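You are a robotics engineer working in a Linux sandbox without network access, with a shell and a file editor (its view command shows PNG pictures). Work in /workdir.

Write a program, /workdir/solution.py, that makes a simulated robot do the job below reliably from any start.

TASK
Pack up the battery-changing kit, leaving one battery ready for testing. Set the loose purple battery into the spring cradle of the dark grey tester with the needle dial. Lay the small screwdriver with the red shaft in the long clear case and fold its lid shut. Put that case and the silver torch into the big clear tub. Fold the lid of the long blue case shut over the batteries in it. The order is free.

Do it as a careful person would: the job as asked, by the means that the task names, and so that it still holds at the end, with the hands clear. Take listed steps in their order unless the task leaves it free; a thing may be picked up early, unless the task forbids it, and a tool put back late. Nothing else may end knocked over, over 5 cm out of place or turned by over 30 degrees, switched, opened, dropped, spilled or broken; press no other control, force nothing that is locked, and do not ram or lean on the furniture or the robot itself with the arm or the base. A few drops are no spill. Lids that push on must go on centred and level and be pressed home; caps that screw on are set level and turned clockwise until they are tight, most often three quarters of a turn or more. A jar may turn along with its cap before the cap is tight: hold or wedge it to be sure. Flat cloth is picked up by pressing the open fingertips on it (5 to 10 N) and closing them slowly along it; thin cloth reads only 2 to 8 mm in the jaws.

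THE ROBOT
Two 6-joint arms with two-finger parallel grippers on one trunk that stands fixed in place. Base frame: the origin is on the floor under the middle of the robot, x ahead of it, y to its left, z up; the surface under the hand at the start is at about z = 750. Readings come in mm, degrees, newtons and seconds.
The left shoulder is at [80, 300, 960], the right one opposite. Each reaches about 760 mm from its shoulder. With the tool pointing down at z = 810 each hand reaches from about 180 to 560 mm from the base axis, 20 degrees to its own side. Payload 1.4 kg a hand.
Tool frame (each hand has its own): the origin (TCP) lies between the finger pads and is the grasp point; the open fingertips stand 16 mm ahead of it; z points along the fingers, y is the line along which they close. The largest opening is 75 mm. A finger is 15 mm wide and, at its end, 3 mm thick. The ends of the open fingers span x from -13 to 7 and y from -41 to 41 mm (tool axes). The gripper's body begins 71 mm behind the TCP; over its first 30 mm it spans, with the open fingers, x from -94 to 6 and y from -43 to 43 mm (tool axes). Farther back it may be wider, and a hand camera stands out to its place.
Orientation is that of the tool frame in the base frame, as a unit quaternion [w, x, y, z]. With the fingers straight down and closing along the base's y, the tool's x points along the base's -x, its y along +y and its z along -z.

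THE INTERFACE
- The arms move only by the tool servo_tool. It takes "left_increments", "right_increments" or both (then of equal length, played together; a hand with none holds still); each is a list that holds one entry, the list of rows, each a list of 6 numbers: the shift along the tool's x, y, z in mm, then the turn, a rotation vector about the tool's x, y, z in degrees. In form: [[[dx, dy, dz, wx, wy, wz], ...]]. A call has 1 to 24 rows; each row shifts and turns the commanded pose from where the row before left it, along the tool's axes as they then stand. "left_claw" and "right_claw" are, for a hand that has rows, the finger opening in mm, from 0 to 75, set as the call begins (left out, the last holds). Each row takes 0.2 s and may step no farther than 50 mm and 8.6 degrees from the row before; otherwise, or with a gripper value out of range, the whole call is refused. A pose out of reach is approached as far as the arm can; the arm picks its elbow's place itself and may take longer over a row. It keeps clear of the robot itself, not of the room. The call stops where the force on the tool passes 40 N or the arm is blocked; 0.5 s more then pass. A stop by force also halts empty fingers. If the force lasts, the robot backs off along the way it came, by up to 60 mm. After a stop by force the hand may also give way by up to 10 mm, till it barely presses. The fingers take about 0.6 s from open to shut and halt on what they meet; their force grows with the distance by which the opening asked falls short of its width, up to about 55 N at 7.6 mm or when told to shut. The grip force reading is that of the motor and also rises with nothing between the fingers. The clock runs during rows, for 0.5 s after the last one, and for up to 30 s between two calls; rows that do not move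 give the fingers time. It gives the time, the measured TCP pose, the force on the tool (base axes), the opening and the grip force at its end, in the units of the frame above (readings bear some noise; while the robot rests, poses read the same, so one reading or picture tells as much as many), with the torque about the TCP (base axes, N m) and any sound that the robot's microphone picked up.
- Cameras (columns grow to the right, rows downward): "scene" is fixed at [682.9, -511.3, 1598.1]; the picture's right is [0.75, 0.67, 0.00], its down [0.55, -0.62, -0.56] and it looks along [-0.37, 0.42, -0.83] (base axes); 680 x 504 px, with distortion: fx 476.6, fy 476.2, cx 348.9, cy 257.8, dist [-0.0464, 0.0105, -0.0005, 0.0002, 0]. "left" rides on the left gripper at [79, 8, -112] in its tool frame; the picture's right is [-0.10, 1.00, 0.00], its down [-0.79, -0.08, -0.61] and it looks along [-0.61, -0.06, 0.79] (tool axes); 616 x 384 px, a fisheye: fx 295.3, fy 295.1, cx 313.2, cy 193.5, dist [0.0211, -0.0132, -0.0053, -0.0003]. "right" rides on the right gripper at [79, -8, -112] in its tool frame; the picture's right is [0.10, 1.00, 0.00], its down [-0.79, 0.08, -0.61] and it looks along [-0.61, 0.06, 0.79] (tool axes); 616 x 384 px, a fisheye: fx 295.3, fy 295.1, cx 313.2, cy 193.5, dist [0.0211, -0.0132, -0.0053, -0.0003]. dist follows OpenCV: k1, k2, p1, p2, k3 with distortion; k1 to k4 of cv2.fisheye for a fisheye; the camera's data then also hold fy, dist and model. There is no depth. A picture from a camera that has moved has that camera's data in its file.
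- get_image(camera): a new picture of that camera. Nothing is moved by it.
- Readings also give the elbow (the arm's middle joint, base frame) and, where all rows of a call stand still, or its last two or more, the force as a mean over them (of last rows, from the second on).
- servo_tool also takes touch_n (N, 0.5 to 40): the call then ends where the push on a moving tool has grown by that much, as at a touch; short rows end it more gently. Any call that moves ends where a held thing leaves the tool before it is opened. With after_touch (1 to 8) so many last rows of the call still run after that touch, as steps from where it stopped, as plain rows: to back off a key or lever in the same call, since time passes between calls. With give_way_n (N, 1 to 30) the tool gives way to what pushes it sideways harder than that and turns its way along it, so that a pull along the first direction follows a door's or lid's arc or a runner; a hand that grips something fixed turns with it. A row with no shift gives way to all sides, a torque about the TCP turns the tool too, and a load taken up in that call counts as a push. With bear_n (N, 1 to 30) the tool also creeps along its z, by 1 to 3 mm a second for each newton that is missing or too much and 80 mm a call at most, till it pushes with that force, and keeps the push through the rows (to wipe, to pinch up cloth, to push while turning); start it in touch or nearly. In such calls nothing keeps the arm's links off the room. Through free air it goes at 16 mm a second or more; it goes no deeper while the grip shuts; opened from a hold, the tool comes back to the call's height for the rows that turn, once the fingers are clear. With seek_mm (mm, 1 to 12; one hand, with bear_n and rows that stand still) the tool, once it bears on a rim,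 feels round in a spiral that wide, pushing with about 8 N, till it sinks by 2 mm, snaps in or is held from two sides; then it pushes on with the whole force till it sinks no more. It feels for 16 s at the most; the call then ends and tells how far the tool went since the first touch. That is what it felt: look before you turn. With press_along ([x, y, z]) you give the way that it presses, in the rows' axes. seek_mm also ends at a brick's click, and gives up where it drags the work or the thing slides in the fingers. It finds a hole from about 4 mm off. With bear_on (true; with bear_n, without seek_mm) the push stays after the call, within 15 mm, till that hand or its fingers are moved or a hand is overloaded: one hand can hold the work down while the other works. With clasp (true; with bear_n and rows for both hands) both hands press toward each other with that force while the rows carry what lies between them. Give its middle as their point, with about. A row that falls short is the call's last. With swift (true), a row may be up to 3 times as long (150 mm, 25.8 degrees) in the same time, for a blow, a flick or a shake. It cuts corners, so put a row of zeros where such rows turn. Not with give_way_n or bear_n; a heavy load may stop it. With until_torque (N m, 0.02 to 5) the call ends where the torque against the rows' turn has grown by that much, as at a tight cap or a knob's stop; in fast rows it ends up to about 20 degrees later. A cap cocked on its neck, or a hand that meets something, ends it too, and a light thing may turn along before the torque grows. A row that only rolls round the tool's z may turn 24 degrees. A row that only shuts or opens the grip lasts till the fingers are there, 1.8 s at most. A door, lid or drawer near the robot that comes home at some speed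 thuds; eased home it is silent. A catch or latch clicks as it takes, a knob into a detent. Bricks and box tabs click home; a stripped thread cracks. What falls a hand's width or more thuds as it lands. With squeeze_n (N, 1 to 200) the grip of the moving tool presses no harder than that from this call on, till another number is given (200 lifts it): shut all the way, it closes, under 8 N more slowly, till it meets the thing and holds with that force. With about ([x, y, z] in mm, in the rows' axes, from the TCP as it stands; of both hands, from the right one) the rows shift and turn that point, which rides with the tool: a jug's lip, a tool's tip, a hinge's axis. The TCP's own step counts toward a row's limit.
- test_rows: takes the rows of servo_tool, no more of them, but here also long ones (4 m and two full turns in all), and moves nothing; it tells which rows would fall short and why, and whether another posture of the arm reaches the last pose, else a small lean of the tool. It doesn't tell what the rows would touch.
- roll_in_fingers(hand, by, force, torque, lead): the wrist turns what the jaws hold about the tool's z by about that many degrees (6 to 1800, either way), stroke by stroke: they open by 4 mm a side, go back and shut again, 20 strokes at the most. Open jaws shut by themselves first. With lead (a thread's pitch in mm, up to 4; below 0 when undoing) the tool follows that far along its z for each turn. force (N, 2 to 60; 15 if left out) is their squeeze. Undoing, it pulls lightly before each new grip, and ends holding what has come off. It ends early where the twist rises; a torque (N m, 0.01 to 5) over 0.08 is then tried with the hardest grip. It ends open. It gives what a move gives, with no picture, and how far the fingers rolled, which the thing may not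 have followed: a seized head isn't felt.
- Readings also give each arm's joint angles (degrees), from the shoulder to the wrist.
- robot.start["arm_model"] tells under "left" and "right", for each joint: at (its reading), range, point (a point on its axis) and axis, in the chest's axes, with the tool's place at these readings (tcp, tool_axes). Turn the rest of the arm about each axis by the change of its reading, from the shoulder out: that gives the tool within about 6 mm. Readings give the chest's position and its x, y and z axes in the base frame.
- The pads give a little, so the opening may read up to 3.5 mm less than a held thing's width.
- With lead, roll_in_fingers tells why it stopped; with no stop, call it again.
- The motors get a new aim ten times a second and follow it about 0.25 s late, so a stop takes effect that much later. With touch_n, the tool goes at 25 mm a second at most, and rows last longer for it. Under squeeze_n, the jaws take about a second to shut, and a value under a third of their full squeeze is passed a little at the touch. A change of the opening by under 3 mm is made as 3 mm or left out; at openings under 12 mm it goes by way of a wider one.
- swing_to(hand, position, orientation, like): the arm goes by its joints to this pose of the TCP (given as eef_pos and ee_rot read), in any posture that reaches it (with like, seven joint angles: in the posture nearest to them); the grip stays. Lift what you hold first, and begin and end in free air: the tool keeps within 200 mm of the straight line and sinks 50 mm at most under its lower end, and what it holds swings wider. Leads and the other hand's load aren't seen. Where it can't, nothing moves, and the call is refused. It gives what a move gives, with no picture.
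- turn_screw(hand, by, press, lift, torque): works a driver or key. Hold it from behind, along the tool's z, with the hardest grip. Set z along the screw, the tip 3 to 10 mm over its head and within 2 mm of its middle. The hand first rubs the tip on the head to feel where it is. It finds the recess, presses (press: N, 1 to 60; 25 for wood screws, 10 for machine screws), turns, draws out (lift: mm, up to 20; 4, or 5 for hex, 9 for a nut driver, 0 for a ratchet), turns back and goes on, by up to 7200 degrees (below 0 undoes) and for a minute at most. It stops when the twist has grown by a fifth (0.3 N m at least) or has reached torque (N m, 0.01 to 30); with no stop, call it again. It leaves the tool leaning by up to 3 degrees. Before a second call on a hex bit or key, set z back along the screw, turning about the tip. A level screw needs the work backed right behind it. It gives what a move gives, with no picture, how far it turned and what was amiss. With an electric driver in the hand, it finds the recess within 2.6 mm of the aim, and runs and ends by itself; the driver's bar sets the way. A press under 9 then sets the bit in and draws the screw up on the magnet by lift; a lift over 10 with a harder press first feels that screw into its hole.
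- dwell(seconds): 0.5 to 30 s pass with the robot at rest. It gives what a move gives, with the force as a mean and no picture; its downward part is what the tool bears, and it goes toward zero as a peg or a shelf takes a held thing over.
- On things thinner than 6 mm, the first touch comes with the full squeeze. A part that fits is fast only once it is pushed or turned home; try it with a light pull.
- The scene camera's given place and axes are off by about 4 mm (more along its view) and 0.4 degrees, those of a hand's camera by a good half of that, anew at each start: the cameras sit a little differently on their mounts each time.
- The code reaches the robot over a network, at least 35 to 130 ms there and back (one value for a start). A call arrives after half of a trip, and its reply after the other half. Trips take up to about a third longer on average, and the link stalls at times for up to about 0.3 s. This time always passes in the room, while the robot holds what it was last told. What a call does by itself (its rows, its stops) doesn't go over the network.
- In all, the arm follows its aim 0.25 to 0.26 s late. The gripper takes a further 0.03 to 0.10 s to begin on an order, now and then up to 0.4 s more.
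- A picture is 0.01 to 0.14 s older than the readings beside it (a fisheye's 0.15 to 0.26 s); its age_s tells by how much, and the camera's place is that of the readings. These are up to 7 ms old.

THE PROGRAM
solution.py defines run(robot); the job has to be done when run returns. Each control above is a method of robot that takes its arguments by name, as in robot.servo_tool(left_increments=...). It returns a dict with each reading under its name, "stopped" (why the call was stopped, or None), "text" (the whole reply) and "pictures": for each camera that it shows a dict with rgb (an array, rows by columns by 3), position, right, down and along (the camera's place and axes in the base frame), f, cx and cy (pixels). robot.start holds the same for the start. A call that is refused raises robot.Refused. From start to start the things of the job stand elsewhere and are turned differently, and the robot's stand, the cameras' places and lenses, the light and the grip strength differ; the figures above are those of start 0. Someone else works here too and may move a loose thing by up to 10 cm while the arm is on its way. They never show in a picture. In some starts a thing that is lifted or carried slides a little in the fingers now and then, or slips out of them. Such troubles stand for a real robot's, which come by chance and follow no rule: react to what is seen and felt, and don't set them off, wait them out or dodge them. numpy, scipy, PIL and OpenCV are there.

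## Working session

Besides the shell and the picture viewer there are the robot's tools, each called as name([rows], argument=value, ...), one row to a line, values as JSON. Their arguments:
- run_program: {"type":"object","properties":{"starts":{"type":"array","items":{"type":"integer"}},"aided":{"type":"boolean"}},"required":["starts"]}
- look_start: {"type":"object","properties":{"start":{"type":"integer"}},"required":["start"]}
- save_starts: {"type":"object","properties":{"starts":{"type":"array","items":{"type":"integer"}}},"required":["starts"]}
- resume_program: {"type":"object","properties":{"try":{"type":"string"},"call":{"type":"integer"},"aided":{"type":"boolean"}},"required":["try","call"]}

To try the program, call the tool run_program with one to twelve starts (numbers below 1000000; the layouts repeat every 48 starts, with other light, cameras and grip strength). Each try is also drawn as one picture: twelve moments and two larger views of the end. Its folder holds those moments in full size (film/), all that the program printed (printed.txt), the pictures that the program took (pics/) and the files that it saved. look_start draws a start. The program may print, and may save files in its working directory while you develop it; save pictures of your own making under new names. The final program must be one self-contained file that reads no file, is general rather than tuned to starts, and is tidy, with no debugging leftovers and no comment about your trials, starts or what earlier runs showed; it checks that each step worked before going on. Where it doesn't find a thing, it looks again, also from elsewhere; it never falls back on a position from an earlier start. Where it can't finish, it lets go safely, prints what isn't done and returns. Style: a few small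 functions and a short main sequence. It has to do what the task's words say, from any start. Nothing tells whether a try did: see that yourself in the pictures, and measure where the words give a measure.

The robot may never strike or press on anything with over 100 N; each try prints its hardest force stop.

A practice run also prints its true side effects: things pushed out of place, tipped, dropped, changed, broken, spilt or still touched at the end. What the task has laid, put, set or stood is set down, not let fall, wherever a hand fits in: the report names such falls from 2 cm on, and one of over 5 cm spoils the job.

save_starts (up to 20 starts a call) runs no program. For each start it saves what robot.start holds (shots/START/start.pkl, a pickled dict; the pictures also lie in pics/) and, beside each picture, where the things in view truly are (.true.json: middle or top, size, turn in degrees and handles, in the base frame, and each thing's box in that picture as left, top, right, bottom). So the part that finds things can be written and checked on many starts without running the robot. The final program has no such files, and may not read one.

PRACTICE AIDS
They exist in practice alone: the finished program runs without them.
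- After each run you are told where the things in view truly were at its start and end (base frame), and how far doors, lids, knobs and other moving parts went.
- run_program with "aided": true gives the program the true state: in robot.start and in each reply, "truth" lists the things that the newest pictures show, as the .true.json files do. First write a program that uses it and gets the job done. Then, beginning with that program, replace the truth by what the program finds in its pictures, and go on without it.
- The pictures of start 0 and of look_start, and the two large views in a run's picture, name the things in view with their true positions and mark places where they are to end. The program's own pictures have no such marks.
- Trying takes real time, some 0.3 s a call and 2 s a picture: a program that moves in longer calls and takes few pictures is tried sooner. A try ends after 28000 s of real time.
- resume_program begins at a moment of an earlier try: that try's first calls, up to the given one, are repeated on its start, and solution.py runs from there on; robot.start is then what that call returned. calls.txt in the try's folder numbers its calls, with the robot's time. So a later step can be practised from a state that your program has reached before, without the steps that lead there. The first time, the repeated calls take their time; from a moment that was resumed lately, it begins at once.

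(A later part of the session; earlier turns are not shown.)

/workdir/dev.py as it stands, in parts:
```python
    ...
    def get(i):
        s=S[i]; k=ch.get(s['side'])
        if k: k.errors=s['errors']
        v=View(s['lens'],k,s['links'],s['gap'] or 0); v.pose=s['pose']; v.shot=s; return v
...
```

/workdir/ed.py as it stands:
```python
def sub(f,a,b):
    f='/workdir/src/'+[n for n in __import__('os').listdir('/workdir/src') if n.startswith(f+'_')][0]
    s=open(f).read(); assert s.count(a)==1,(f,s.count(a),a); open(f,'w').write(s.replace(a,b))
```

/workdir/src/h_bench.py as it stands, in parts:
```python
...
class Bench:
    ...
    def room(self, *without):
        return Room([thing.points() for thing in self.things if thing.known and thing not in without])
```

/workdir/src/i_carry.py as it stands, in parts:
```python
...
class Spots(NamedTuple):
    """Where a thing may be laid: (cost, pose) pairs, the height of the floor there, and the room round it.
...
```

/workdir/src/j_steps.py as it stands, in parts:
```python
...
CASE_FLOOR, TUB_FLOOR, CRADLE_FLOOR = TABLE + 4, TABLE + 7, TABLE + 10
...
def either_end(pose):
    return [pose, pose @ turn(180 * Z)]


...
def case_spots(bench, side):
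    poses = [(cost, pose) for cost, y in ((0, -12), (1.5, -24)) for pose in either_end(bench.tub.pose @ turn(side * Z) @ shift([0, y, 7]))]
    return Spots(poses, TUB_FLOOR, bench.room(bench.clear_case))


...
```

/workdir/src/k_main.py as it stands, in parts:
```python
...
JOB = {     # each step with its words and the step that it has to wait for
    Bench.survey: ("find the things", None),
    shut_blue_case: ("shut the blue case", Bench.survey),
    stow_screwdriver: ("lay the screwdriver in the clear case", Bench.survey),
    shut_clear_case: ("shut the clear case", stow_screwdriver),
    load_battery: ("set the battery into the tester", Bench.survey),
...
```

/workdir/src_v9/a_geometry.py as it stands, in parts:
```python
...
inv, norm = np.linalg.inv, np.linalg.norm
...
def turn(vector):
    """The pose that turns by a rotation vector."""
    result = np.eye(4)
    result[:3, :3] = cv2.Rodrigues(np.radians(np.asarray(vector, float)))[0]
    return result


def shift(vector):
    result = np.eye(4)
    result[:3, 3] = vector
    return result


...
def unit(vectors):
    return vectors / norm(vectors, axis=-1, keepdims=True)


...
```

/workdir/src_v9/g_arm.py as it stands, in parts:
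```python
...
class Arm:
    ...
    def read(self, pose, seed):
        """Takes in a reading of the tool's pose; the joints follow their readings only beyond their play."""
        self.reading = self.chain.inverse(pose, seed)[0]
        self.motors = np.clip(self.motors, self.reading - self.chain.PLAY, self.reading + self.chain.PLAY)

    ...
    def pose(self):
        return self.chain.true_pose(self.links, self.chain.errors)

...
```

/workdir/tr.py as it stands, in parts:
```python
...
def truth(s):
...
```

```bash
cd /workdir && ls runs | tail -30 && ls runs/054_start149 && cat ctx.sh lg.sh par.sh && cat fake.py
```

```text
051_start127
051_start128
051_start129
051_start130
051_start131
051_start132
051_start133
052_start124
053_start132
053_start134
053_start135
053_start136
053_start137
053_start138
053_start139
053_start140
053_start141
053_start142
054_start143
054_start144
054_start145
054_start146
054_start147
054_start148
054_start149
054_start150
054_start151
054_start152
054_start153
054_start154
calls.txt
film
film.png
log.txt
pics
printed.txt
shots.pkl
solution.py
state_load_battery.pkl
state_return_tub.pkl
state_shut_blue_case.pkl
state_shut_clear_case.pkl
state_stand_clear.pkl
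state_stow_case.pkl
state_stow_screwdriver.pkl
state_stow_torch.pkl
# context round the troubles of a run: ctx.sh run before after [max]
grep -n -B${2:-6} -A${3:-3} -m${4:-9} '^!!' runs/$1/log.txt | sed -E -e 's/tester cr/T/g; s/\.0\b//g; s/ +/ /g; s/\[ /[/g; s/ lag \[[^]]*\]//; s/ own \[[^]]*\]//; s/ [0-9.]+s$//; s/\. / /g; s/\.\]/]/g; s/ z \[[^]]*\] F/ F/; s/^[0-9]+[-:]//' | grep -v "^ scene" | cut -c1-${W:-230}
# compact log view: lg.sh run from to
sed -n "${2:-1},${3:-9999}p" runs/$1/log.txt | sed -E -e 's/tester cr/T/g; s/\.0\b//g; s/ +/ /g; s/\[ /[/g; s/ lag \[[^]]*\]//; s/ own \[[^]]*\]//; s/ [0-9.]+s$//; s/\. / /g; s/\.\]/]/g' | cut -c1-${W:-210}
export OMP_NUM_THREADS=1 OPENBLAS_NUM_THREADS=1
timeout 550 python3 $1 0 > o1.txt 2>&1 & timeout 550 python3 $1 1 > o2.txt 2>&1; wait; cat o1.txt o2.txt > o.txt; grep -v " ok " o.txt | tail -25 | cut -c1-${W:-200}; grep -c " ok " o.txt
# a kinematic stand-in for the robot with perfect perception, to shake out code errors and plans
exec(open("dev.py").read())
class Fake:
    class Refused(Exception): pass
    def __init__(s,n):
        s.start=start(n); s.k={h:Chain(s.start,h) for h in ('left','right')}; s.q={h:k.home.copy() for h,k in s.k.items()}; s.gap={h:75 for h in s.k}; s.t=0; s.calls=0; s.bench=None
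    def servo_tool(s,**k):
        r={'stopped':None,'text':''}; s.calls+=1
        for h,c in s.k.items():
            if h+'_increments' in k:
                rows=k[h+'_increments'][0]; assert 1<=len(rows)<=24; s.t+=0.2*len(rows)+0.6; p=c.forward(s.q[h])[0]
                for row in rows:
                    assert norm(row[:3])<=50 and norm(row[3:])<=8.6
                    p=p@step_pose(np.array(row)); s.q[h],miss=c.inverse(p,s.q[h])
                    if miss>3: print('   short',h,round(miss),s.q[h])
                if h+'_claw' in k:
                    s.gap[h]=k[h+'_claw']
                    if 'squeeze_n' in k: s.gap[h]=s.width
            p=c.forward(s.q[h])[0]; x=Rotation.from_matrix(p[:3,:3]).as_quat()
            r.update({h+'_eef_pos':p[:3,3],h+'_ee_rot':[x[3],*x[:3]],h+'_joint angles':np.insert(s.q[h],2,0),h+'_finger_gap':s.gap[h],h+'_contact_force':[0,0,0],h+'_gripper_force':0})
        r['t']=s.t; return r
    def swing_to(s,hand,position,orientation,like): return s.servo_tool()
Arm.FRICTION=Arm.FRICTION*0; Chain.PLAY=Chain.PLAY*0
Bench.look=Bench.overlook=lambda s,arm=None:None
say=lambda *a:0
fit_outline=lambda kind,pose,*a:Sighting(pose,any(kind is k for k in (CLEAR_SHUT,BLUE_SHUT)))
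_press=Arm.press
Arm.press=lambda s,p,f:min(_press(s,p,f*0),-4)
Chain.strain=lambda s,q,f:0*q
Thing.find=lambda s,*a,**k:True
Bench.mind_others=lambda *a:None
came_along=lambda *a:False
Thing.find_in_place=lambda *a:True
_pb=press_battery
def press_battery(b): _pb(b); b.battery.pose=in_cradle(b.tester,PLATE,SEAT,0)
def meet_plate(b,arm,grip): arm.slide(in_cradle(b.tester,PLATE,SEAT+1.5,TILT)@grip); return grip
_pick=pick
def pick(bench,thing,plan): bench.robot.width=thing.grasp.width; PICKS.append('%s:%s'%(thing.name[:5],plan.arm.side[0])); _pick(bench,thing,plan)
_drag=drag_tub
def drag_tub(b,m): b.robot.width=14; PICKS.append('DRAG%d'%norm(m)); _drag(b,m)
Bench.seek=lambda s,t:setattr(t,'known',True) or True
_ap=approach
def approach(b,arm,thing,route,*a,**k): PICKS.append('%.0f'%route.cost); return _ap(b,arm,thing,route,*a,**k)
if __name__=='__main__':
  for n in (range(int(sys.argv[1]),48,2) if len(sys.argv)==2 else map(int,sys.argv[2:])):
    r=Fake(n); b=Bench(r); T=truth(n); PICKS=[]; t=time.time()
    for th,nm in zip(b.things,('small screwdriver','torch','doubtful battery','clear case','blue case','tester cradle','clear plastic tub')): th.pose=truepose(T[nm]); th.known=True
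    for a in b.arms: a.chain.errors[16]=-1
    e=b.tester.pose[0,3]-369; b.area=(e,-720),(e+600,620)
    for a in b.arms:
        for l in [*b.LOOKOUTS,b.PARKED]: a.swing(l)
    t0=r.t; ok=[attempt(b,st,1) for st in (list(JOB)[1:] if not __import__("os").environ.get("TF") else [shut_blue_case,stow_screwdriver,shut_clear_case,stow_torch,stow_case,return_tub])]
    print(n,'ok' if all(ok) else ok,' '.join(PICKS),'sim %.0f+%.0f calls %d cpu %.1f'%(t0,r.t-t0,r.calls,time.time()-t),flush=True)
```

```bash
cd /workdir && for r in 053_start139 054_start146 054_start149 054_start152; do echo "== $r"; n=$(grep -n "^== stow_case" runs/$r/log.txt | head -1 | cut -d: -f1); m=$(grep -n "^== stow_torch" runs/$r/log.txt | head -1 | cut -d: -f1); sed -n "${n},${m}p" runs/$r/log.txt | grep -E "approach|case>|settled|search|tub>" | sed -E -e 's/\.0\b//g; s/ +/ /g; s/ lag \[[^]]*\]//; s/ own \[[^]]*\]//' | cut -c1-220 | tail -14; done; ls runs/054_start149/film
```

```text
== 053_start139
 settled [ 1.4 0.1 0.2 -0.1 -0.2 0.4]
 approach left tub holding clear case cost 12.4 goal (516.7 -60.3 791.9) x [-96.7 -18.7 -17.2] z [ 23.8 -42.3 -87.4]
 #167 t243.6 l (417.8 297.8 905.5) z [ 19.2 -0.7 -98.1] F [ 0.5 0.1 -4. ] gap 67.6 25.9 screwdriver>393,307,894,176/14 | case>395,299,893,177/20 | inhand [-3.1 -0. -0.2] yaw -0 span 20/27
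 #168 t246.9 l (508 -50.2 925.9) z [ 23.6 -43.4 -86.9] F [-6.9 3.6 -2.7] gap 67.6 26.2 screwdriver>478,-37,905,-175/19 | case>484,-59,915,-175/48 | inhand [-1.2 0.5 -0.3] yaw -1 span 48/55
 #169 t247.7 l (507.6 -50.8 928.2) z [ 23.5 -43.8 -86.8] F [ 5.1 -2. 0.4] gap 67.6 26.6 screwdriver>477,-38,907,-175/19 | case>483,-59,917,-175/48 | inhand [-0.6 -0.2 -0.3] yaw -1 span 48/55
 search ['TORCH'] (285.5 -131.9 750) yaw 80.4 agree 0.55 moved [ -3.2 -22.4 170.1] 0.3s
 search ['BLUE_SHUT'] (666.1 -414.1 750) yaw -6 agree 0.43 moved [225.7 -94.2 83.9] 0.1s
 search ['TUB'] (489 -41.4 750) yaw 96.1 agree 0.96 moved [0.2 1.2 0.2] 0.1s
 #172 t250.9 l (509.1 -46 821.2) z [ 24.2 -42.8 -87.1] F [0. 0.3 1. ] gap 67.6 26.6 screwdriver>480,-33,801,-174/20 | case>487,-54,811,-174/49 | inhand [-3.1 0.3 0.8] yaw -0 span 49/55
 search ['TUB'] (489.2 -41.7 750) yaw 96.1 agree 0.96 moved [ 0.2 -0.2 0. ] 0.1s
 settled [ 0.6 -0.6 1.3 -0.3 -0.1 0. ]
 #175 t252.9 l (516.5 -60.5 792.4) z [ 24. -42.8 -87.1] F [-11.4 7.1 1.5] gap 67.6 26.6 screwdriver>487,-47,772,-174/19 | case>494,-68,782,-174/49 | inhand [-2.7 -0.3 0.8] yaw -0 span 49/54
 settled [-0.7 -1.3 0.5 -0.3 -0.1 -0. ]
 #177 t255 l (516.3 -60.1 792.7) z [ 23.9 -42.6 -87.3] F [-0.7 -0.2 -0.6] gap 74.9 0 screwdriver>487,-46,767,-174/17 | case>493,-69,773,-174/38
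== 054_start146
 settled [ 0.3 -0.4 1.4 0.2 -0.1 -0.2]
 settled [-0.4 0.9 0.3 0.1 0.1 0. ]
 approach right tub holding clear case cost 7 goal (605.1 -133.4 788.6) x [ 9.8 97.9 -17.7] z [ 31.2 -19.9 -92.9]
 #218 t315.3 r (354.9 103.3 914) z [ 21.3 -0.5 -97.7] F [7. 9.3 1.1] gap 67.5 29.1 screwdriver>341,120,903,-59/26 | case>347,121,903,-60/47 | inhand [ 5.2 -0.2 -0.4] yaw -0 span 47/54
 #219 t318.3 r (569.7 -138.5 920.2) z [ 32.1 -20.3 -92.5] F [-6.4 -2.4 -1.5] gap 67.5 28.8 screwdriver>554,-119,902,-92/18 | case>577,-121,909,-92/42 | inhand [ 5.7 2.4 -0.6] yaw 1 span 42/47
 search ['TORCH'] (312.8 -149.9 750) yaw 84.8 agree 0.42 moved [ 0.7 7.4 -0.6] 0.3s
 search ['TUB'] (584.4 -108.9 750) yaw 87.7 agree 0.94 moved [-0.1 0.2 -0.1] 0.1s
 #223 t321.8 r (594.9 -126.8 818.7) z [ 30.9 -20.3 -92.9] F [-5.8 -3. 0.5] gap 67.5 29.2 screwdriver>579,-105,801,-92/18 | case>602,-107,808,-92/41 | inhand [3.4 2.5 0.1] yaw 0 span 41/47
 search ['TUB'] (584.6 -109 750) yaw 87.5 agree 0.95 moved [ 0.2 -0.1 -0.3] 0.1s
 settled [-0.6 0. 0.5 -0.2 0.1 0.2]
 #226 t323.8 r (604.7 -132.9 793.1) z [ 31.1 -19.5 -93. ] F [-6. -1.6 2.5] gap 67.5 29.2 screwdriver>589,-111,776,-92/18 | case>612,-114,782,-92/41 | inhand [ 4.3 2.5 -0.5] yaw 0 span 41/48
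 #227 t324.5 r (604.5 -133.4 788.1) z [ 30.7 -19.9 -93.1] F [-2.6 0.8 0.9] gap 67.5 28.4 screwdriver>588,-111,771,-92/18 | case>612,-114,777,-92/40 | tub>589,-113,808,87/116 | inhand [ 3.9 2.8 -0.5] yaw 0 span 40/47
 settled [-0.6 0.1 -0.5 0.1 0.3 0.2]
 #229 t326.3 r (604.1 -132.9 789.8) z [ 30.4 -19.6 -93.2] F [-2.6 0. -0.1] gap 74.9 0 case>611,-114,775,-92/38
== 054_start149
 search ['CLEAR_SHUT'] (490.5 323.5 750) yaw -175.8 agree 0.86 moved [ 0. -0.2 -0.6] 0.1s
 settled [ 0.8 0. -0.6 -0. -0. 0.9]
 settled [ 0.8 -0.2 0.7 -0.1 -0.3 0.1]
 approach left tub holding clear case cost 13.1 goal (631 89.2 792.8) x [ 1.7 -98.5 -17.4] z [ 45.8 16.2 -87.4]
 #163 t229.5 l (507.9 325.6 903.9) z [ 19. 1.7 -98.2] F [-0.6 0.5 -1.5] gap 67.6 26.5 screwdriver>488,335,891,5/19 | case>485,331,889,-175/26 | inhand [-2.6 -7.3 -1.7] yaw 0 span 26/27
 #164 t233.1 l (591.4 93.1 929) z [ 47.2 16.1 -86.6] F [-4.8 2.3 -1.7] gap 67.6 26.8 screwdriver>578,56,905,88/24 | case>601,76,916,-92/56 | inhand [-8.5 3.3 -3.2] yaw 2 span 56/56
 search ['TUB'] (608.6 66.2 750) yaw 85.6 agree 0.94 moved [-0.6 0.3 -0.2] 0.1s
 #168 t236.4 l (615.3 84.7 823.4) z [ 46. 16.5 -87.3] F [-6.8 1.9 1.1] gap 67.6 25.9 screwdriver>601,48,800,87/25 | case>624,68,810,-93/56 | inhand [-8.8 2.7 -3.1] yaw 1 span 56/55
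 search ['TUB'] (609.1 66 750) yaw 85.7 agree 0.93 moved [ 0.5 -0.2 0.1] 0.1s
 #171 t237.5 l (617.1 84.1 822.4) z [ 46.5 15.9 -87.1] F [-4.4 1. 0.2] gap 67.6 27.1 screwdriver>603,48,799,87/25 | case>626,68,809,-93/57 | inhand [-9.6 2.9 -3.2] yaw 2 span 57/55
 settled [ 0.8 -0.1 1.7 0. -0.3 -0.2]
 #172 t239 l (629.4 90.2 794) z [ 45.7 15.7 -87.5] F [-14.9 5.6 1.6] gap 67.6 26.9 screwdriver>614,54,771,87/24 | case>638,74,781,-93/55 | inhand [-9.5 2.9 -2.8] yaw 1 span 55/55
 #174 t240.6 l (632.3 89.2 794.5) z [ 46. 15.9 -87.3] F [-7.9 4.4 -0.1] gap 67.6 26.3 screwdriver>617,53,771,87/24 | case>640,73,781,-93/55 | tub>615,73,808,86/116 | inhand [-9.3 1.8 -2.8] yaw 1 span 55/54
 settled [ 1.3 -0.1 1.8 -0.1 -0.1 -0. ]
== 054_start152
 settled [-1. 0.1 -0.6 0. 0.3 -0. ]
 settled [-0. -0.2 0.8 0.2 0.1 -0. ]
 approach left tub holding clear case cost 8.1 goal (450 -89.6 792.8) x [-98.2 -8.2 -17.1] z [ 19. -44.6 -87.4]
 #193 t284.6 l (389.7 256.7 906.5) z [ -1.6 19.2 -98.1] F [ 4. 0.8 -2.1] gap 67.6 26.2 screwdriver>403,233,895,95/19 | case>396,231,893,95/19 | inhand [-2.2 -4.2 -0.1] yaw 0 span 19/26
 #194 t288.6 l (444.5 -77.3 923) z [ 19.2 -45.8 -86.8] F [ 1.2 -0.8 0.4] gap 67.6 26.4 screwdriver>438,-64,902,0/17 | case>426,-86,912,0/49 | inhand [ 5.5 -2.7 -0.5] yaw 0 span 49/55
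 search ['BLUE_SHUT'] (386.6 -336.5 750) yaw -90.5 agree 0.36 moved [ 0.2 2.1 -0.2] 0.1s
 search ['TUB'] (425.3 -67.3 750) yaw 90.1 agree 0.98 moved [-0.8 2.2 0.4] 0.1s
 #198 t292.2 l (442.4 -74.3 824.3) z [ 19.2 -45.6 -86.9] F [0.3 0.8 1.5] gap 67.6 26.3 screwdriver>435,-61,803,0/18 | case>423,-83,813,0/48 | inhand [ 4.6 -2.6 -0.7] yaw 0 span 48/55
 search ['TUB'] (425.4 -68.2 750) yaw 90.3 agree 0.96 moved [ 0.1 -0.9 0.2] 0.1s
 #201 t293.4 l (442.3 -73.3 819.7) z [ 19.2 -44.5 -87.5] F [-3.1 2.8 -0.3] gap 67.6 26.4 screwdriver>435,-60,798,1/18 | case>423,-82,808,1/48 | inhand [ 4.7 -2.4 -1. ] yaw 1 span 48/54
 settled [-1. 0.6 -1.1 -0. 0.1 -0. ]
 #202 t294.9 l (450.2 -89.3 792.3) z [ 19.6 -44. -87.6] F [-6.8 5.2 0.6] gap 67.6 26.3 screwdriver>443,-75,771,1/18 | case>431,-97,781,1/48 | inhand [ 4.8 -1.7 -0.1] yaw 0 span 48/54
 settled [ 0.7 -1.2 -0.5 0.2 0.1 0.3]
 #204 t297 l (449.1 -88.4 792.3) z [ 19. -43.5 -88. ] F [-4.6 3.5 0.4] gap 74.9 0.1 screwdriver>442,-72,767,2/19 | case>430,-96,772,2/35
00_0s.png
01_39s.png
02_71s.png
03_99s.png
04_132s.png
05_165s.png
06_224s.png
07_265s.png
08_290s.png
09_304s.png
10_319s.png
11_346s.png
```

View /workdir/runs/054_start149/film/11_346s.png

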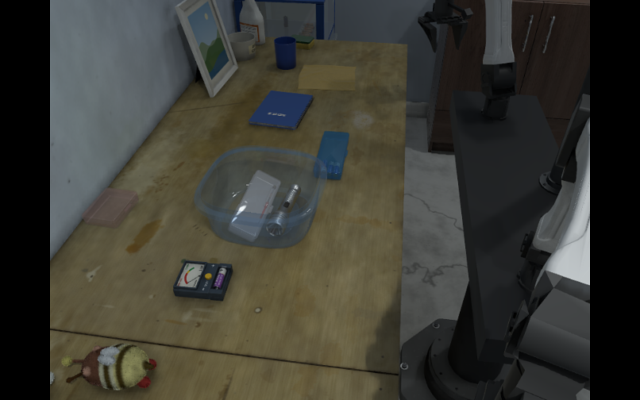

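```bash
cd /workdir && cat src/e_things.py src/g_arm.py
```

```text
# ---------------------------------------------------------------- what the things look like

class Paint(NamedTuple):
    """A colour: its ranges of red, blue and light, and the mix of channels in which its rim shows."""
    low: tuple
    high: tuple
    contrast: tuple


WOOD = Paint((-0.16, -0.4, -1.3), (0.16, 0.12, 0.6), ())
CLEAR = Paint((-0.13, 0.12, -0.6), (0.0, 0.4, 0.7), (-3, -1, 4, 0, 0, 0))
BLUISH = Paint((-0.35, 0.15, -0.7), (-0.08, 0.55, 0.5), (-3, 0, 3, 0, 0, 0))
PAST_BLUISH = BLUISH._replace(contrast=(3, 0, -3, 0, 0, 0))
TEAL = Paint((-0.7, 0.25, -0.8), (-0.22, 0.7, 0.3), (-2, 0, 2, 0, 0, 0))
SILVER = Paint((-0.2, 0.24, -0.8), (-0.04, 0.48, 2), (0, 0, 0, -1.5, 1.5, 0))
PALE = SILVER._replace(contrast=(0, 1, 0, 0, 0, 0))
PURPLE = Paint((0.02, 0.45, -1.3), (0.5, 1.2, 0.4), (0, -1.5, 1.5, 0, 0, 0))
WHITE = Paint((-0.25, 0.2, -0.2), (0.05, 0.5, 2), (0.3, 0.4, 0.3, 0, 0, 0))
RED = Paint((0.25, -0.15, -1.6), (2, 0.5, 0.2), (2, -2, 0, 0, 0, 0))
SLATE = Paint((-0.7, 0.3, -2.2), (-0.1, 1.0, -0.35), (-1, -0.5, 0.5, 0, 0, 0))
YELLOW = Paint((-0.1, -2, -0.8), (0.5, -0.3, 1), (1, 0.5, -1.5, 0, 0, 0))


def rod(*rings):
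    """The rings of a round part along x, each given by its x, radius and height."""
    around = np.linspace(0, 2 * np.pi, 24, endpoint=False)
    return np.vstack([np.c_[x + 0 * around, r * np.cos(around), z + r * np.sin(around)] for x, r, z in rings])


def rod_bulk(*rings):
    """Points all over such a round part."""
    xs, radii, heights = np.transpose(rings)
    return rod(*((x, np.interp(x, xs, radii), np.interp(x, xs, heights)) for x in np.arange(xs[0], xs[-1] + 1, 6)))[::2]


def plate(xs, ys, z, corner=0.0):
    """The rim of a level rectangle with round corners."""
    around = np.radians(np.arange(7.5, 360, 15))
    x, y = np.cos(around), np.sin(around)
    return np.c_[np.where(x > 0, xs[1] - corner, xs[0] + corner) + corner * x,
                 np.where(y > 0, ys[1] - corner, ys[0] + corner) + corner * y, z + 0 * x]


class Kind(NamedTuple):
    """A kind of thing: convex parts with their paints, and points that fill it.

    Its frame stands on the table under its middle, with x along its length.
    """
    parts: list
    bulk: np.ndarray
    symmetry: int = 360     # the turn after which it looks the same
    marks: list = None      # level patches of paint to spot it by, where its parts won't do
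    sleeved: bool = False   # whether its parts are round bands whose paint leaves their ends bare


def hinge(width, height, angle):
    """The pose of a case's lid, turned open about the upper edge of its +y side."""
    return shift([0, width / 2, height]) @ turn(-angle * X) @ shift([0, -width / 2, -height])


def case_kind(paint, length, width, height, angle):
    xs, ys = np.array([-length, length]) / 2, np.array([-width, width]) / 2
    inset, lid = np.array([3, -3]), hinge(width, height, angle)
    tray = np.vstack([plate(xs + inset, ys + inset, 0, 4), plate(xs, ys, height, 6)])
    cover = apply(lid, np.vstack([plate(xs, ys, height, 6), plate(xs + inset / 2, ys + inset / 2, height + 7, 5)]))
    edge = apply(lid, lattice(xs + 2 * inset, [ys[0], ys[0] + 3], [height, height + 7]))
    parts = [(tray, paint), (cover, paint), (edge, paint)] if angle else [(np.vstack([tray, cover]), paint)]
    walls = block((xs[0], ys[0], 0), (xs[1], ys[1], height))
    walls = walls[(abs(walls[:, 0]) > xs[1] - 1) | (abs(walls[:, 1]) > ys[1] - 1)]
    bulk = np.vstack([walls, apply(lid, block((xs[0], ys[0], height), (xs[1], ys[1], height + 7), 7))])
    return Kind(parts, bulk, 360 if angle else 180)


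BATTERY = Kind([(rod((-24.5, 7, 7), (9.5, 7, 7)), PURPLE), (rod((9.5, 7, 7), (23, 7, 7)), PALE)],
               rod_bulk((-24, 7, 7), (24, 7, 7)), sleeved=True)
TESTER = Kind([(np.vstack([plate((-42.2, 36.4), (-13, 89.3), z, 2) for z in (0, 22.4)]), SLATE),
               (plate((-34.8, 29), (43, 81.7), 22.7), WHITE),
               (np.vstack([plate((-9.6, 3.6), (17.4, 30.6), z, 6.6) for z in (23, 27)]), YELLOW)],
              np.vstack([block((-43, 14, 0), (37, 90, 22.5)), block((-43, -14, 0), (-32, 14, 22.5)),
                         block((26, -14, 0), (37, 14, 24)), plate((-9.6, 3.6), (17.4, 30.6), 27, 6.6)]))
SCREWDRIVER = Kind([(rod((-64, 6, 6.5), (12, 6, 6.5)), CLEAR), (rod((13, 2.5, 6.5), (56, 2.3, 6.5)), RED)],
                   rod_bulk((-69, 6.5, 6.5), (12, 6.5, 6.5), (15, 3, 6.5), (69, 3, 6.5)))
TORCH = Kind([(rod((-81, 14, 14), (26, 15, 19.5)), SILVER),
              (rod((26, 15, 19.5), (44, 21, 20.5), (83, 21.7, 22)), SILVER)],
             rod_bulk((-84, 14, 14), (26, 15, 19.5), (44, 21, 21), (84, 22, 22)))
TUB = Kind([(np.vstack([rounded_square(136.6, 90.5), rounded_square(136.2, 102.6), rounded_square(111.5, 7.4)]), BLUISH),
            (rounded_square(123.2, 102.7), PAST_BLUISH)],
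           np.vstack([rounded_square(103 + 0.18 * z, z, 150) for z in range(8, 117, 6)] +
                     [rounded_square(half, z, 150) for half, z in ((136, 91), (136, 97), (136, 103), (130, 109), (128, 116))]),
           180, [(rounded_square(half, z, stretch=1), BLUISH) for half, z in ((110, 6), (135, 100))])
CLEAR_SIZE, BLUE_SIZE = (212, 68, 19), (200, 74, 20)
CLEAR_OPEN, CLEAR_SHUT = (case_kind(CLEAR, *CLEAR_SIZE, angle) for angle in (95, 0))
BLUE_OPEN, BLUE_SHUT = (case_kind(TEAL, *BLUE_SIZE, angle) for angle in (90, 0))
# ---------------------------------------------------------------- moving an arm

class Arm:
    """Moves one hand to true poses, making up for the friction in its soft joints."""
    FRICTION = np.array([0.36, 0.65, 0.3, 0.22, 0.38, 0.3])     # degrees that a joint trails its aim

    def __init__(self, robot, side):
        self.robot, self.side, self.chain = robot, side, Chain(robot.start, side)
        self.motors = self.chain.home
        self.note(robot.start)
        self.aim = self.motors = self.reading
        self.adrift = False
        self.way_out = [shift(40 * Z) @ self.pose]
        self.take(None)

    def take(self, thing, hold=None):
        self.held, self.hold = thing, hold
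        self.load, self.weight = (thing.as_load(hold), thing.grasp.weight * Z) if thing else (NOTHING, 0 * Z)

    def inward(self, pose):
        """The level direction from a pose to the arm's foot."""
        return unit((self.chain.points[0] - pose[:3, 3]) * [1, 1, 0])

    def note(self, reply):
        w, *xyz = reply[f"{self.side}_ee_rot"]
        pose = frame(Rotation.from_quat([*xyz, w]).as_matrix().T, reply[f"{self.side}_eef_pos"])
        self.read(pose, np.array(reply[f"{self.side}_joint angles"])[self.chain.used])
        self.gap, self.reply = reply[f"{self.side}_finger_gap"], reply

    def read(self, pose, seed):
        """Takes in a reading of the tool's pose; the joints follow their readings only beyond their play."""
        self.reading = self.chain.inverse(pose, seed)[0]
        self.motors = np.clip(self.motors, self.reading - self.chain.PLAY, self.reading + self.chain.PLAY)

    @property
    def links(self):
        return self.motors + self.chain.sag(self.motors)

    @property
    def pose(self):
        return self.chain.true_pose(self.links, self.chain.errors)

    def body(self):
        """The arm, its hand and its load as balls in the base frame."""
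        joints = self.chain.forward(self.motors)[1]
        links = np.linspace(joints[:-1], joints[1:], 10).reshape(-1, 3)
        return np.vstack([balls(links, 55), placed(self.pose, np.vstack([hand_shape(int(self.gap)), self.load]))])

    def rows(self, start, end):
        step = inv(self.chain.forward(start)[0]) @ self.chain.forward(end)[0]
        if norm(step[:3, 3]) < 49 and norm(angles(step)) < 8.5:
            return [np.r_[step[:3, 3], angles(step)].tolist()]
        return self.rows(start, (start + end) / 2) + self.rows((start + end) / 2, end)

    def send(self, aims, claw=None, **options):
        rows = [row for start, end in zip([self.aim, *aims], aims) for row in self.rows(start, end)]
        if claw is not None:
            options[f"{self.side}_claw"] = float(claw)
        for aim in aims:
            self.motors = np.clip(self.motors, aim - self.FRICTION - 0.2, aim + self.FRICTION + 0.2)
        for first in range(0, len(rows), 24):
            self.note(self.robot.servo_tool(**{f"{self.side}_increments": [rows[first:first + 24]]}, **options))
            hitch = self.reply["stopped"] or ("out of reach" in self.reply["text"] and "a pose is out of reach")
            if hitch:
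                break
        self.aim, self.adrift = (self.reading, True) if hitch else (aims[-1], self.adrift)
        self.check_load()
        if hitch and "left the tool" in hitch:
            self.send(aims[np.argmin(norm(np.subtract(aims, self.reading), axis=1)):])
        elif hitch:
            raise Trouble(f"the {self.side} arm stopped: {hitch}")

    def check_load(self):
        if self.held and self.gap < self.held.grasp.width - 7:
            thing = self.held
            thing.lay(self.pose @ self.hold, TABLE)
            thing.known = False
            self.take(None)
            raise Trouble(f"the {thing.name} slipped out of the fingers")

    def resting_aim(self):
        """The aim that just bears the load where the arm stands."""
        return self.motors + self.chain.strain(self.motors, self.weight)

    def drive(self, targets, rest=0, forces=None, **options):
        """Takes the motors through the targets, aiming ahead of them by their friction and by the force to bear with at each."""
        lag, aims = np.clip(self.aim - self.resting_aim(), -self.FRICTION - 0.6, self.FRICTION + 0.6), []
        for start, end, force in zip([self.motors, *targets], targets, forces or itertools.repeat(0 * Z)):
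            lag = np.clip(lag + 4 * (end - start), np.minimum(lag, -self.FRICTION), np.maximum(lag, self.FRICTION))
            aims.append(end + lag + self.chain.strain(end, force + self.weight))
        self.send(aims + aims[-1:] * rest, **options)

    def follow(self, poses, **options):
        targets = [self.motors]
        for pose in poses:
            targets.append(self.chain.motors_for(pose, targets[-1])[0])
        self.drive(targets[1:], **options)

    def slide(self, goal, pace=20, **options):
        """Goes straight to a pose; pace is the length of a row."""
        self.follow(between(self.pose, goal, pace), **options)
        if norm(difference(goal, self.pose)[:3]) > 12:
            raise Trouble(f"something is in the way of the {self.side} hand")

    def settle(self, goal, tolerance=1.5, tries=4):
        """Corrects what is left of the way to a pose, and gives how far off the hand has stayed."""
        for _ in range(tries):
            miss = difference(goal, self.pose)
            if norm(miss[:3]) < tolerance and norm(miss[3:]) < 1.5:
                break
            self.follow([goal])
        return norm(difference(goal, self.pose)[:3])

    def press(self, pose, force):
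        """Goes to a pose and bears there with a force; gives how far above the pose the hand has stayed."""
        motors = self.chain.motors_for(pose, self.motors)[0]
        strain = self.chain.strain(motors, force)
        end = motors + strain + np.clip(strain, -self.FRICTION, self.FRICTION)
        self.send([self.aim + share * (end - self.aim) for share in (0.35, 0.7, 1, 1, 1)])
        return self.pose[2, 3] - pose[2, 3]

    def relax(self):
        """Stops pushing on whatever the hand touches."""
        if abs(self.aim - self.resting_aim()).max() > 0.25:
            self.send([self.resting_aim()] * 2)

    def swing(self, end, **options):
        """Goes through free air to the motors' angles, lifting the shoulder on the way if the hand would dip."""
        self.withdraw()
        if self.adrift:
            self.anchor()
        shape = np.vstack([hand_shape(75), self.load])

        def path(shares, lift):
            return self.motors + np.outer(shares, end - self.motors) - np.outer(np.sin(np.pi * shares), [0, lift, 0, 0, 0, 0])

        for lift in range(0, 30, 3):
            poses = [self.chain.true_pose(q + self.chain.sag(q), self.chain.errors) for q in path(np.linspace(0, 1, 11), lift)]
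            heights = [lowest(pose, shape) for pose in poses]
            if min(heights) > min(FREE_AIR, heights[0], heights[-1]) - 5:
                break
        steps = np.array([difference(*pair) for pair in zip(poses, poses[1:])])
        count = int(10 * max(norm(steps[:, :3], axis=1).max() / 42, norm(steps[:, 3:], axis=1).max() / 8)) + 1
        paces = np.cumsum([0.4] + [1] * count + [0.4])
        self.drive(path(paces / paces[-1], lift), rest=2, **options)
        if abs(end - self.motors).max() > 6:
            raise Trouble(f"the {self.side} arm fell short of a pose")

    def anchor(self):
        """Gives the arm a known aim again: the sum of its rows drifts, and a stop takes the aim away."""
        self.aim, self.adrift = self.resting_aim(), False
        pose = self.chain.forward(self.aim)[0]
        *xyz, w = Rotation.from_matrix(pose[:3, :3]).as_quat().tolist()
        self.note(self.robot.swing_to(hand=self.side, position=pose[:3, 3].tolist(), orientation=[w, *xyz],
                                      like=self.reply[f"{self.side}_joint angles"]))

    def withdraw(self, **options):
        """Goes back up to free air the way it came down."""
        if self.way_out:
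            stations = [self.pose] + self.way_out
            self.way_out = stations[-1:]
            self.follow([pose for leg, pace in zip(zip(stations, stations[1:]), (12, 25, 25)) for pose in between(*leg, pace)], **options)
            self.way_out = []

    def set_jaws(self, opening, **options):
        self.relax()
        self.send([self.aim], claw=opening, **options)
```

```bash
cd /workdir && cat > t88.py <<'EOF'
import os
src=open('fake.py').read()
head,main=src.split("if __name__=='__main__':")
exec(head)
OPT=eval(os.environ.get("OPT","((0,-12),(1.5,-24))"))
def case_spots(bench, side):
    poses = [(cost, pose) for cost, y in OPT for pose in either_end(bench.tub.pose @ turn(side * Z) @ shift([0, y, 7]))]
    return Spots(poses, TUB_FLOOR, bench.room(bench.clear_case))
_lg=let_go
def let_go(arm, base):
    th=arm.held; b=arm.robot.bench
    if th is b.clear_case and base==TUB_FLOOR:
        line=arm.pose@arm.hold; p=inv(b.tub.pose)@line
        PICKS.append('[off %.0f roll %.0f]'%(abs(p[:3,3]@unit(p[:3,1]*[1,1,0])), np.degrees(np.arcsin(abs(line[2,1])))))
    _lg(arm, base)
main=main.replace("T=truth(n);","T=truth(n); r.bench=b;").replace("list(JOB)[1:]","[shut_blue_case,stow_screwdriver,shut_clear_case,stow_case,stow_torch,return_tub]")
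exec("if True:"+main)
EOF
bash par.sh t88.py; cp o.txt o88_base.txt; grep -o "\[off [0-9]* roll [0-9]*\]" o.txt | sort | uniq -c; grep -c DRAG o.txt
OPT="((0,-12),(4,-24))" bash par.sh t88.py; cp o.txt o88_4.txt; grep -o "\[off [0-9]* roll [0-9]*\]" o.txt | sort | uniq -c; grep -c DRAG o.txt
```

```text
48
      6 [off 12 roll 0]
     26 [off 12 roll 10]
      7 [off 12 roll 19]
      5 [off 12 roll 27]
      1 [off 24 roll 19]
      3 [off 24 roll 27]
0
48
      6 [off 12 roll 0]
     26 [off 12 roll 10]
      9 [off 12 roll 19]
      6 [off 12 roll 27]
      1 [off 24 roll 27]
0
```

```bash
cd /workdir && OPT="((0,-12),)" bash par.sh t88.py; cp o.txt o88_none.txt; grep -o "\[off [0-9]* roll [0-9]*\]" o.txt | sort | uniq -c; grep -c DRAG o.txt; for n in $(grep "off 24" o88_base.txt | cut -d' ' -f1); do grep -h "^$n " o88_base.txt o88_4.txt o88_none.txt; done
```

```text
48
      6 [off 12 roll 0]
     26 [off 12 roll 10]
     10 [off 12 roll 19]
      6 [off 12 roll 27]
0
2 ok 0 screw:l 0 3 0 clear:l 0 0 clear:r 0 7 [off 24 roll 19] torch:r 0 2 sim 36+140 calls 91 cpu 6.3
2 ok 0 screw:l 0 3 0 clear:l 0 0 clear:r 0 8 [off 12 roll 19] torch:r 0 4 sim 36+136 calls 90 cpu 6.9
2 ok 0 screw:l 0 3 0 clear:l 0 0 clear:r 0 8 [off 12 roll 19] torch:r 0 4 sim 36+136 calls 90 cpu 6.4
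46 ok 0 screw:l 0 3 0 clear:l 0 14 [off 24 roll 27] torch:l 0 2 sim 36+93 calls 72 cpu 5.6
46 ok 0 screw:l 0 3 0 clear:l 0 0 clear:r 0 8 [off 12 roll 19] torch:r 0 4 sim 36+126 calls 87 cpu 7.0
46 ok 0 screw:l 0 3 0 clear:l 0 0 clear:r 0 8 [off 12 roll 19] torch:r 0 4 sim 36+126 calls 87 cpu 6.8
5 ok 0 screw:l 0 3 0 clear:l 0 12 [off 24 roll 27] torch:l 1 2 sim 38+96 calls 73 cpu 3.7
5 ok 0 screw:l 0 3 0 clear:l 0 15 [off 24 roll 27] torch:l 1 2 sim 38+96 calls 73 cpu 3.8
5 ok 0 screw:l 0 3 0 clear:l 0 41 [off 12 roll 19] torch:l 1 6 sim 38+95 calls 73 cpu 4.6
7 ok 0 screw:l 0 3 0 clear:l 0 9 [off 24 roll 27] torch:r 0 0 sim 37+108 calls 76 cpu 4.0
7 ok 0 screw:l 0 3 0 clear:l 0 8 [off 12 roll 27] torch:r 0 3 sim 37+108 calls 76 cpu 5.5
7 ok 0 screw:l 0 3 0 clear:l 0 8 [off 12 roll 27] torch:r 0 3 sim 37+108 calls 76 cpu 5.1
```

```bash
cd /workdir && cp -r src src_v10 && python3 - <<'EOF'
exec(open('ed.py').read())
sub('j', "((0, -12), (1.5, -24))", "((0, -12), (3, -24))")
EOF
OPT="((0,-12),(3,-24))" bash par.sh t88.py; grep -o "\[off [0-9]* roll [0-9]*\]" o.txt | sort | uniq -c; grep -E "^(2|5|7|46) " o.txt; cat src/a_geometry.py src/b_chain.py
```

```text
48
      6 [off 12 roll 0]
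     26 [off 12 roll 10]
      9 [off 12 roll 19]
      6 [off 12 roll 27]
      1 [off 24 roll 27]
2 ok 0 screw:l 0 3 0 clear:l 0 0 clear:r 0 8 [off 12 roll 19] torch:r 0 4 sim 36+136 calls 90 cpu 7.0
46 ok 0 screw:l 0 3 0 clear:l 0 0 clear:r 0 8 [off 12 roll 19] torch:r 0 4 sim 36+126 calls 87 cpu 6.9
5 ok 0 screw:l 0 3 0 clear:l 0 14 [off 24 roll 27] torch:l 1 2 sim 38+96 calls 73 cpu 3.8
7 ok 0 screw:l 0 3 0 clear:l 0 8 [off 12 roll 27] torch:r 0 3 sim 37+108 calls 76 cpu 5.4
"""Packs up the battery-changing kit and leaves one battery in the tester.

Lengths are in mm, angles in degrees, poses are 4 x 4 matrices in the base frame.
"""
import functools
import itertools
from typing import NamedTuple

import cv2
import numpy as np
from scipy import sparse
from scipy.optimize import least_squares
from scipy.spatial import cKDTree
from scipy.spatial.transform import Rotation

TABLE = 750.0
X, Y, Z = np.eye(3)
inv, norm = np.linalg.inv, np.linalg.norm


class Trouble(Exception):
    """A step did not work out; the message says how."""


# ---------------------------------------------------------------- geometry

def turn(vector):
    """The pose that turns by a rotation vector."""
    result = np.eye(4)
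    result[:3, :3] = cv2.Rodrigues(np.radians(np.asarray(vector, float)))[0]
    return result


def shift(vector):
    result = np.eye(4)
    result[:3, 3] = vector
    return result


def step_pose(step):
    return shift(step[:3]) @ turn(step[3:])


def angles(pose):
    """The rotation vector of a pose."""
    return np.degrees(Rotation.from_matrix(pose[:3, :3]).as_rotvec())


def difference(pose, other):
    """The shift and the turn, along the base's axes, that lead from other to pose."""
    return np.r_[pose[:3, 3] - other[:3, 3], angles(pose[:3, :3] @ other[:3, :3].T)]


def nudged(pose, change):
    """The pose after a shift and a turn along the base's axes; undoes difference."""
    result = turn(change[3:]) @ pose
    result[:3, 3] = pose[:3, 3] + change[:3]
    return result


def frame(axes, origin):
    u, _, v = np.linalg.svd(np.array(axes, float).T)
    result = shift(origin)
    result[:3, :3] = u @ v
    return result


def apply(pose, points):
    return np.asarray(points) @ pose[:3, :3].T + pose[:3, 3]


def flat_pose(x, y, yaw):
    """The pose of a thing that lies on the table."""
    return shift([x, y, TABLE]) @ turn(yaw * Z)


def heading(vector):
    return np.degrees(np.arctan2(vector[1], vector[0]))


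def unit(vectors):
    return vectors / norm(vectors, axis=-1, keepdims=True)


def lattice(xs, ys, zs):
    return np.stack(np.meshgrid(xs, ys, zs, indexing="ij"), -1).reshape(-1, 3).astype(float)


def between(start, end, pace, turn_pace=6.0):
    """Poses on the straight line from start to end, the last one being end."""
    change = difference(end, start)
    count = int(np.ceil(max(norm(change[:3]) / pace, norm(change[3:]) / turn_pace, 1)))
    return [nudged(start, change * (i + 1) / count) for i in range(count)]


# ---------------------------------------------------------------- the arm's model

WRIST = np.array([-44, 0, -166])


class Chain:
    """One arm's kinematics, as read from the motors and as it truly stands.

    errors holds the joints' zero errors (6), the camera's shift and turn on its mount (6)
    and the shift and lean of the arm's foot (6).
    """
    ERROR_SPREAD = np.array([1, 1, 1, 3, 2, 2, 0.5, 0.5, 0.8, 0.3, 0.3, 0.3, 10, 10, 6, 0.5, 1, 0.1])
    SAG = np.array([0, 0.04, 0.13, 0.55, 0.8, 0])       # degrees for each N m
    MASSES = np.array([0, 1.3, 1.0, 0.35, 0.35, 0.7])   # kg, of the link after each joint
    STIFFNESS = np.array([70, 88, 90, 13, 5, 4])        # N m for each radian that a joint is held off its aim
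    PLAY = np.array([0.145, 0.01, 0, 0, 0.04, 0.02])    # degrees that a joint trails its reading

    def __init__(self, start, side):
        model = start["arm_model"][side]
        chest = frame(start["chest axes"], start["chest position"])
        self.used = [i for i, axis in enumerate(model["axis"]) if np.any(axis)]
        self.home = np.array(model["at"])[self.used]
        self.limits = np.array(model["range"])[self.used]
        self.points = apply(chest, np.array(model["point"])[self.used])
        self.axes = np.array(model["axis"])[self.used] @ chest[:3, :3].T
        self.axes /= norm(self.axes, axis=1, keepdims=True)
        self.tool = chest @ frame(model["tool_axes"], model["tcp"])
        self.mount = inv(self.tool) @ camera_pose(start["pictures"][side])
        self.errors, self.likely_errors = np.zeros(18), np.zeros(18)
        self.tried = []     # the poses that the hand has gone for; after trouble another is preferred

    def forward(self, joints):
        """The tool's pose and each joint's point and axis."""
        pose, points, axes = np.eye(4), [], []
        for point, axis, angle in zip(self.points, self.axes, joints - self.home):
            points.append(pose[:3, :3] @ point + pose[:3, 3])
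            axes.append(pose[:3, :3] @ axis)
            link = turn(axis * angle)
            link[:3, 3] = point - link[:3, :3] @ point
            pose = pose @ link
        return pose @ self.tool, np.array(points), np.array(axes)

    def inverse(self, pose, seed):
        """The joint angles nearest to seed that give the pose, and how far they miss it."""
        joints, weight = np.array(seed, float), np.array([1, 1, 1, 200, 200, 200])
        for _ in range(30):
            now, points, axes = self.forward(joints)
            turn_left = cv2.Rodrigues(pose[:3, :3] @ now[:3, :3].T)[0].ravel()
            miss = np.r_[pose[:3, 3] - now[:3, 3], turn_left] * weight
            if norm(miss) < 0.02:
                break
            slope = np.vstack([np.cross(axes, now[:3, 3] - points).T, axes.T]) * weight[:, None]
            step = np.degrees(np.linalg.solve(slope.T @ slope + 9 * np.eye(6), slope.T @ miss))
            joints = np.clip(joints + step / max(1, abs(step).max() / 25), *self.limits.T)
        return joints, norm(miss)

    def sag(self, joints):
        """How far each joint gives under the arm's own weight."""
        tool, points, axes = self.forward(joints)
        centres = np.array([points[0], points[1:3].mean(0), points[2:4].mean(0), points[3],
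                            points[4], apply(tool, [-43, 0, -90])])
        moments = [self.MASSES[i:] @ (centres[i:] - points[i]) for i in range(6)]
        return self.SAG * np.sum(np.cross(moments, -0.00981 * Z) * axes, 1)

    def strain(self, joints, force):
        """How far beyond these angles the joints have to aim for the tool to push with a force."""
        tool, points, axes = self.forward(joints)
        return np.degrees(np.sum(np.cross(tool[:3, 3] - points, force / 1000) * axes, 1) / self.STIFFNESS)

    def lean(self, errors):
        return shift(self.points[0]) @ step_pose(errors[12:]) @ shift(-self.points[0])

    def true_pose(self, links, errors):
        """The tool's true pose; links are the motors' angles with the sag added."""
        return self.lean(errors) @ self.forward(links + errors[:6])[0]

    def true_mount(self, errors):
        return step_pose(errors[6:12]) @ self.mount

    def true_camera(self, links, errors):
        return self.true_pose(links, errors) @ self.true_mount(errors)

    def motors_for(self, pose, seed=None):
        """The motors' angles that truly give the pose, and how far they miss it."""
        if seed is None:
            bearing = heading(apply(pose, WRIST) - self.points[0])
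            roll = (heading(-pose[:3, 0]) - bearing + 180) % 360 - 180
            seed = [bearing * self.axes[0, 2], 40, 90, 30, 90, roll * self.axes[5, 2]]
        links, miss = self.inverse(inv(self.lean(self.errors)) @ pose, seed)
        return links - self.errors[:6] - self.sag(links), miss

    def may_reach(self, poses):
        """A quick test, for an array of poses, of the elbow's stretch and the wrist's roll."""
        wrists = poses[:, :3, :3] @ WRIST + poses[:, :3, 3] - self.points[0]
        outward = unit(wrists * [1, 1, 0])
        across = np.cross(Z, outward)
        last_links = unit(poses[:, :3, 2] - across * np.sum(across * poses[:, :3, 2], 1, keepdims=True))
        stretch = norm(wrists - 74 * last_links - 20 * outward - 41 * Z, axis=1)
        return (stretch < 510) & (np.sum(across * poses[:, :3, 1], 1) > -0.5)

    def sees(self, pose, point):
        """Whether a point lies well within the picture of the hand's camera."""
        right, down, along = apply(inv(pose @ self.mount), point)
        return abs(down) < 0.54 * along and abs(right) < along

    def reach(self, pose):
        """The motors' angles for a pose, and what it costs to come so near to a straight elbow or a joint's end."""
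        if not self.may_reach(pose[None])[0]:
            return None, np.inf
        motors, miss = self.motors_for(pose)
        spare = np.minimum(motors - self.limits[:, 0], self.limits[:, 1] - motors).min()
        if miss > 0.2 or spare < 3 or motors[2] < 33:
            return None, np.inf
        return motors, (max(0, 44 - motors[2]) ** 2 + max(0, 8 - spare) ** 2) / 2
```

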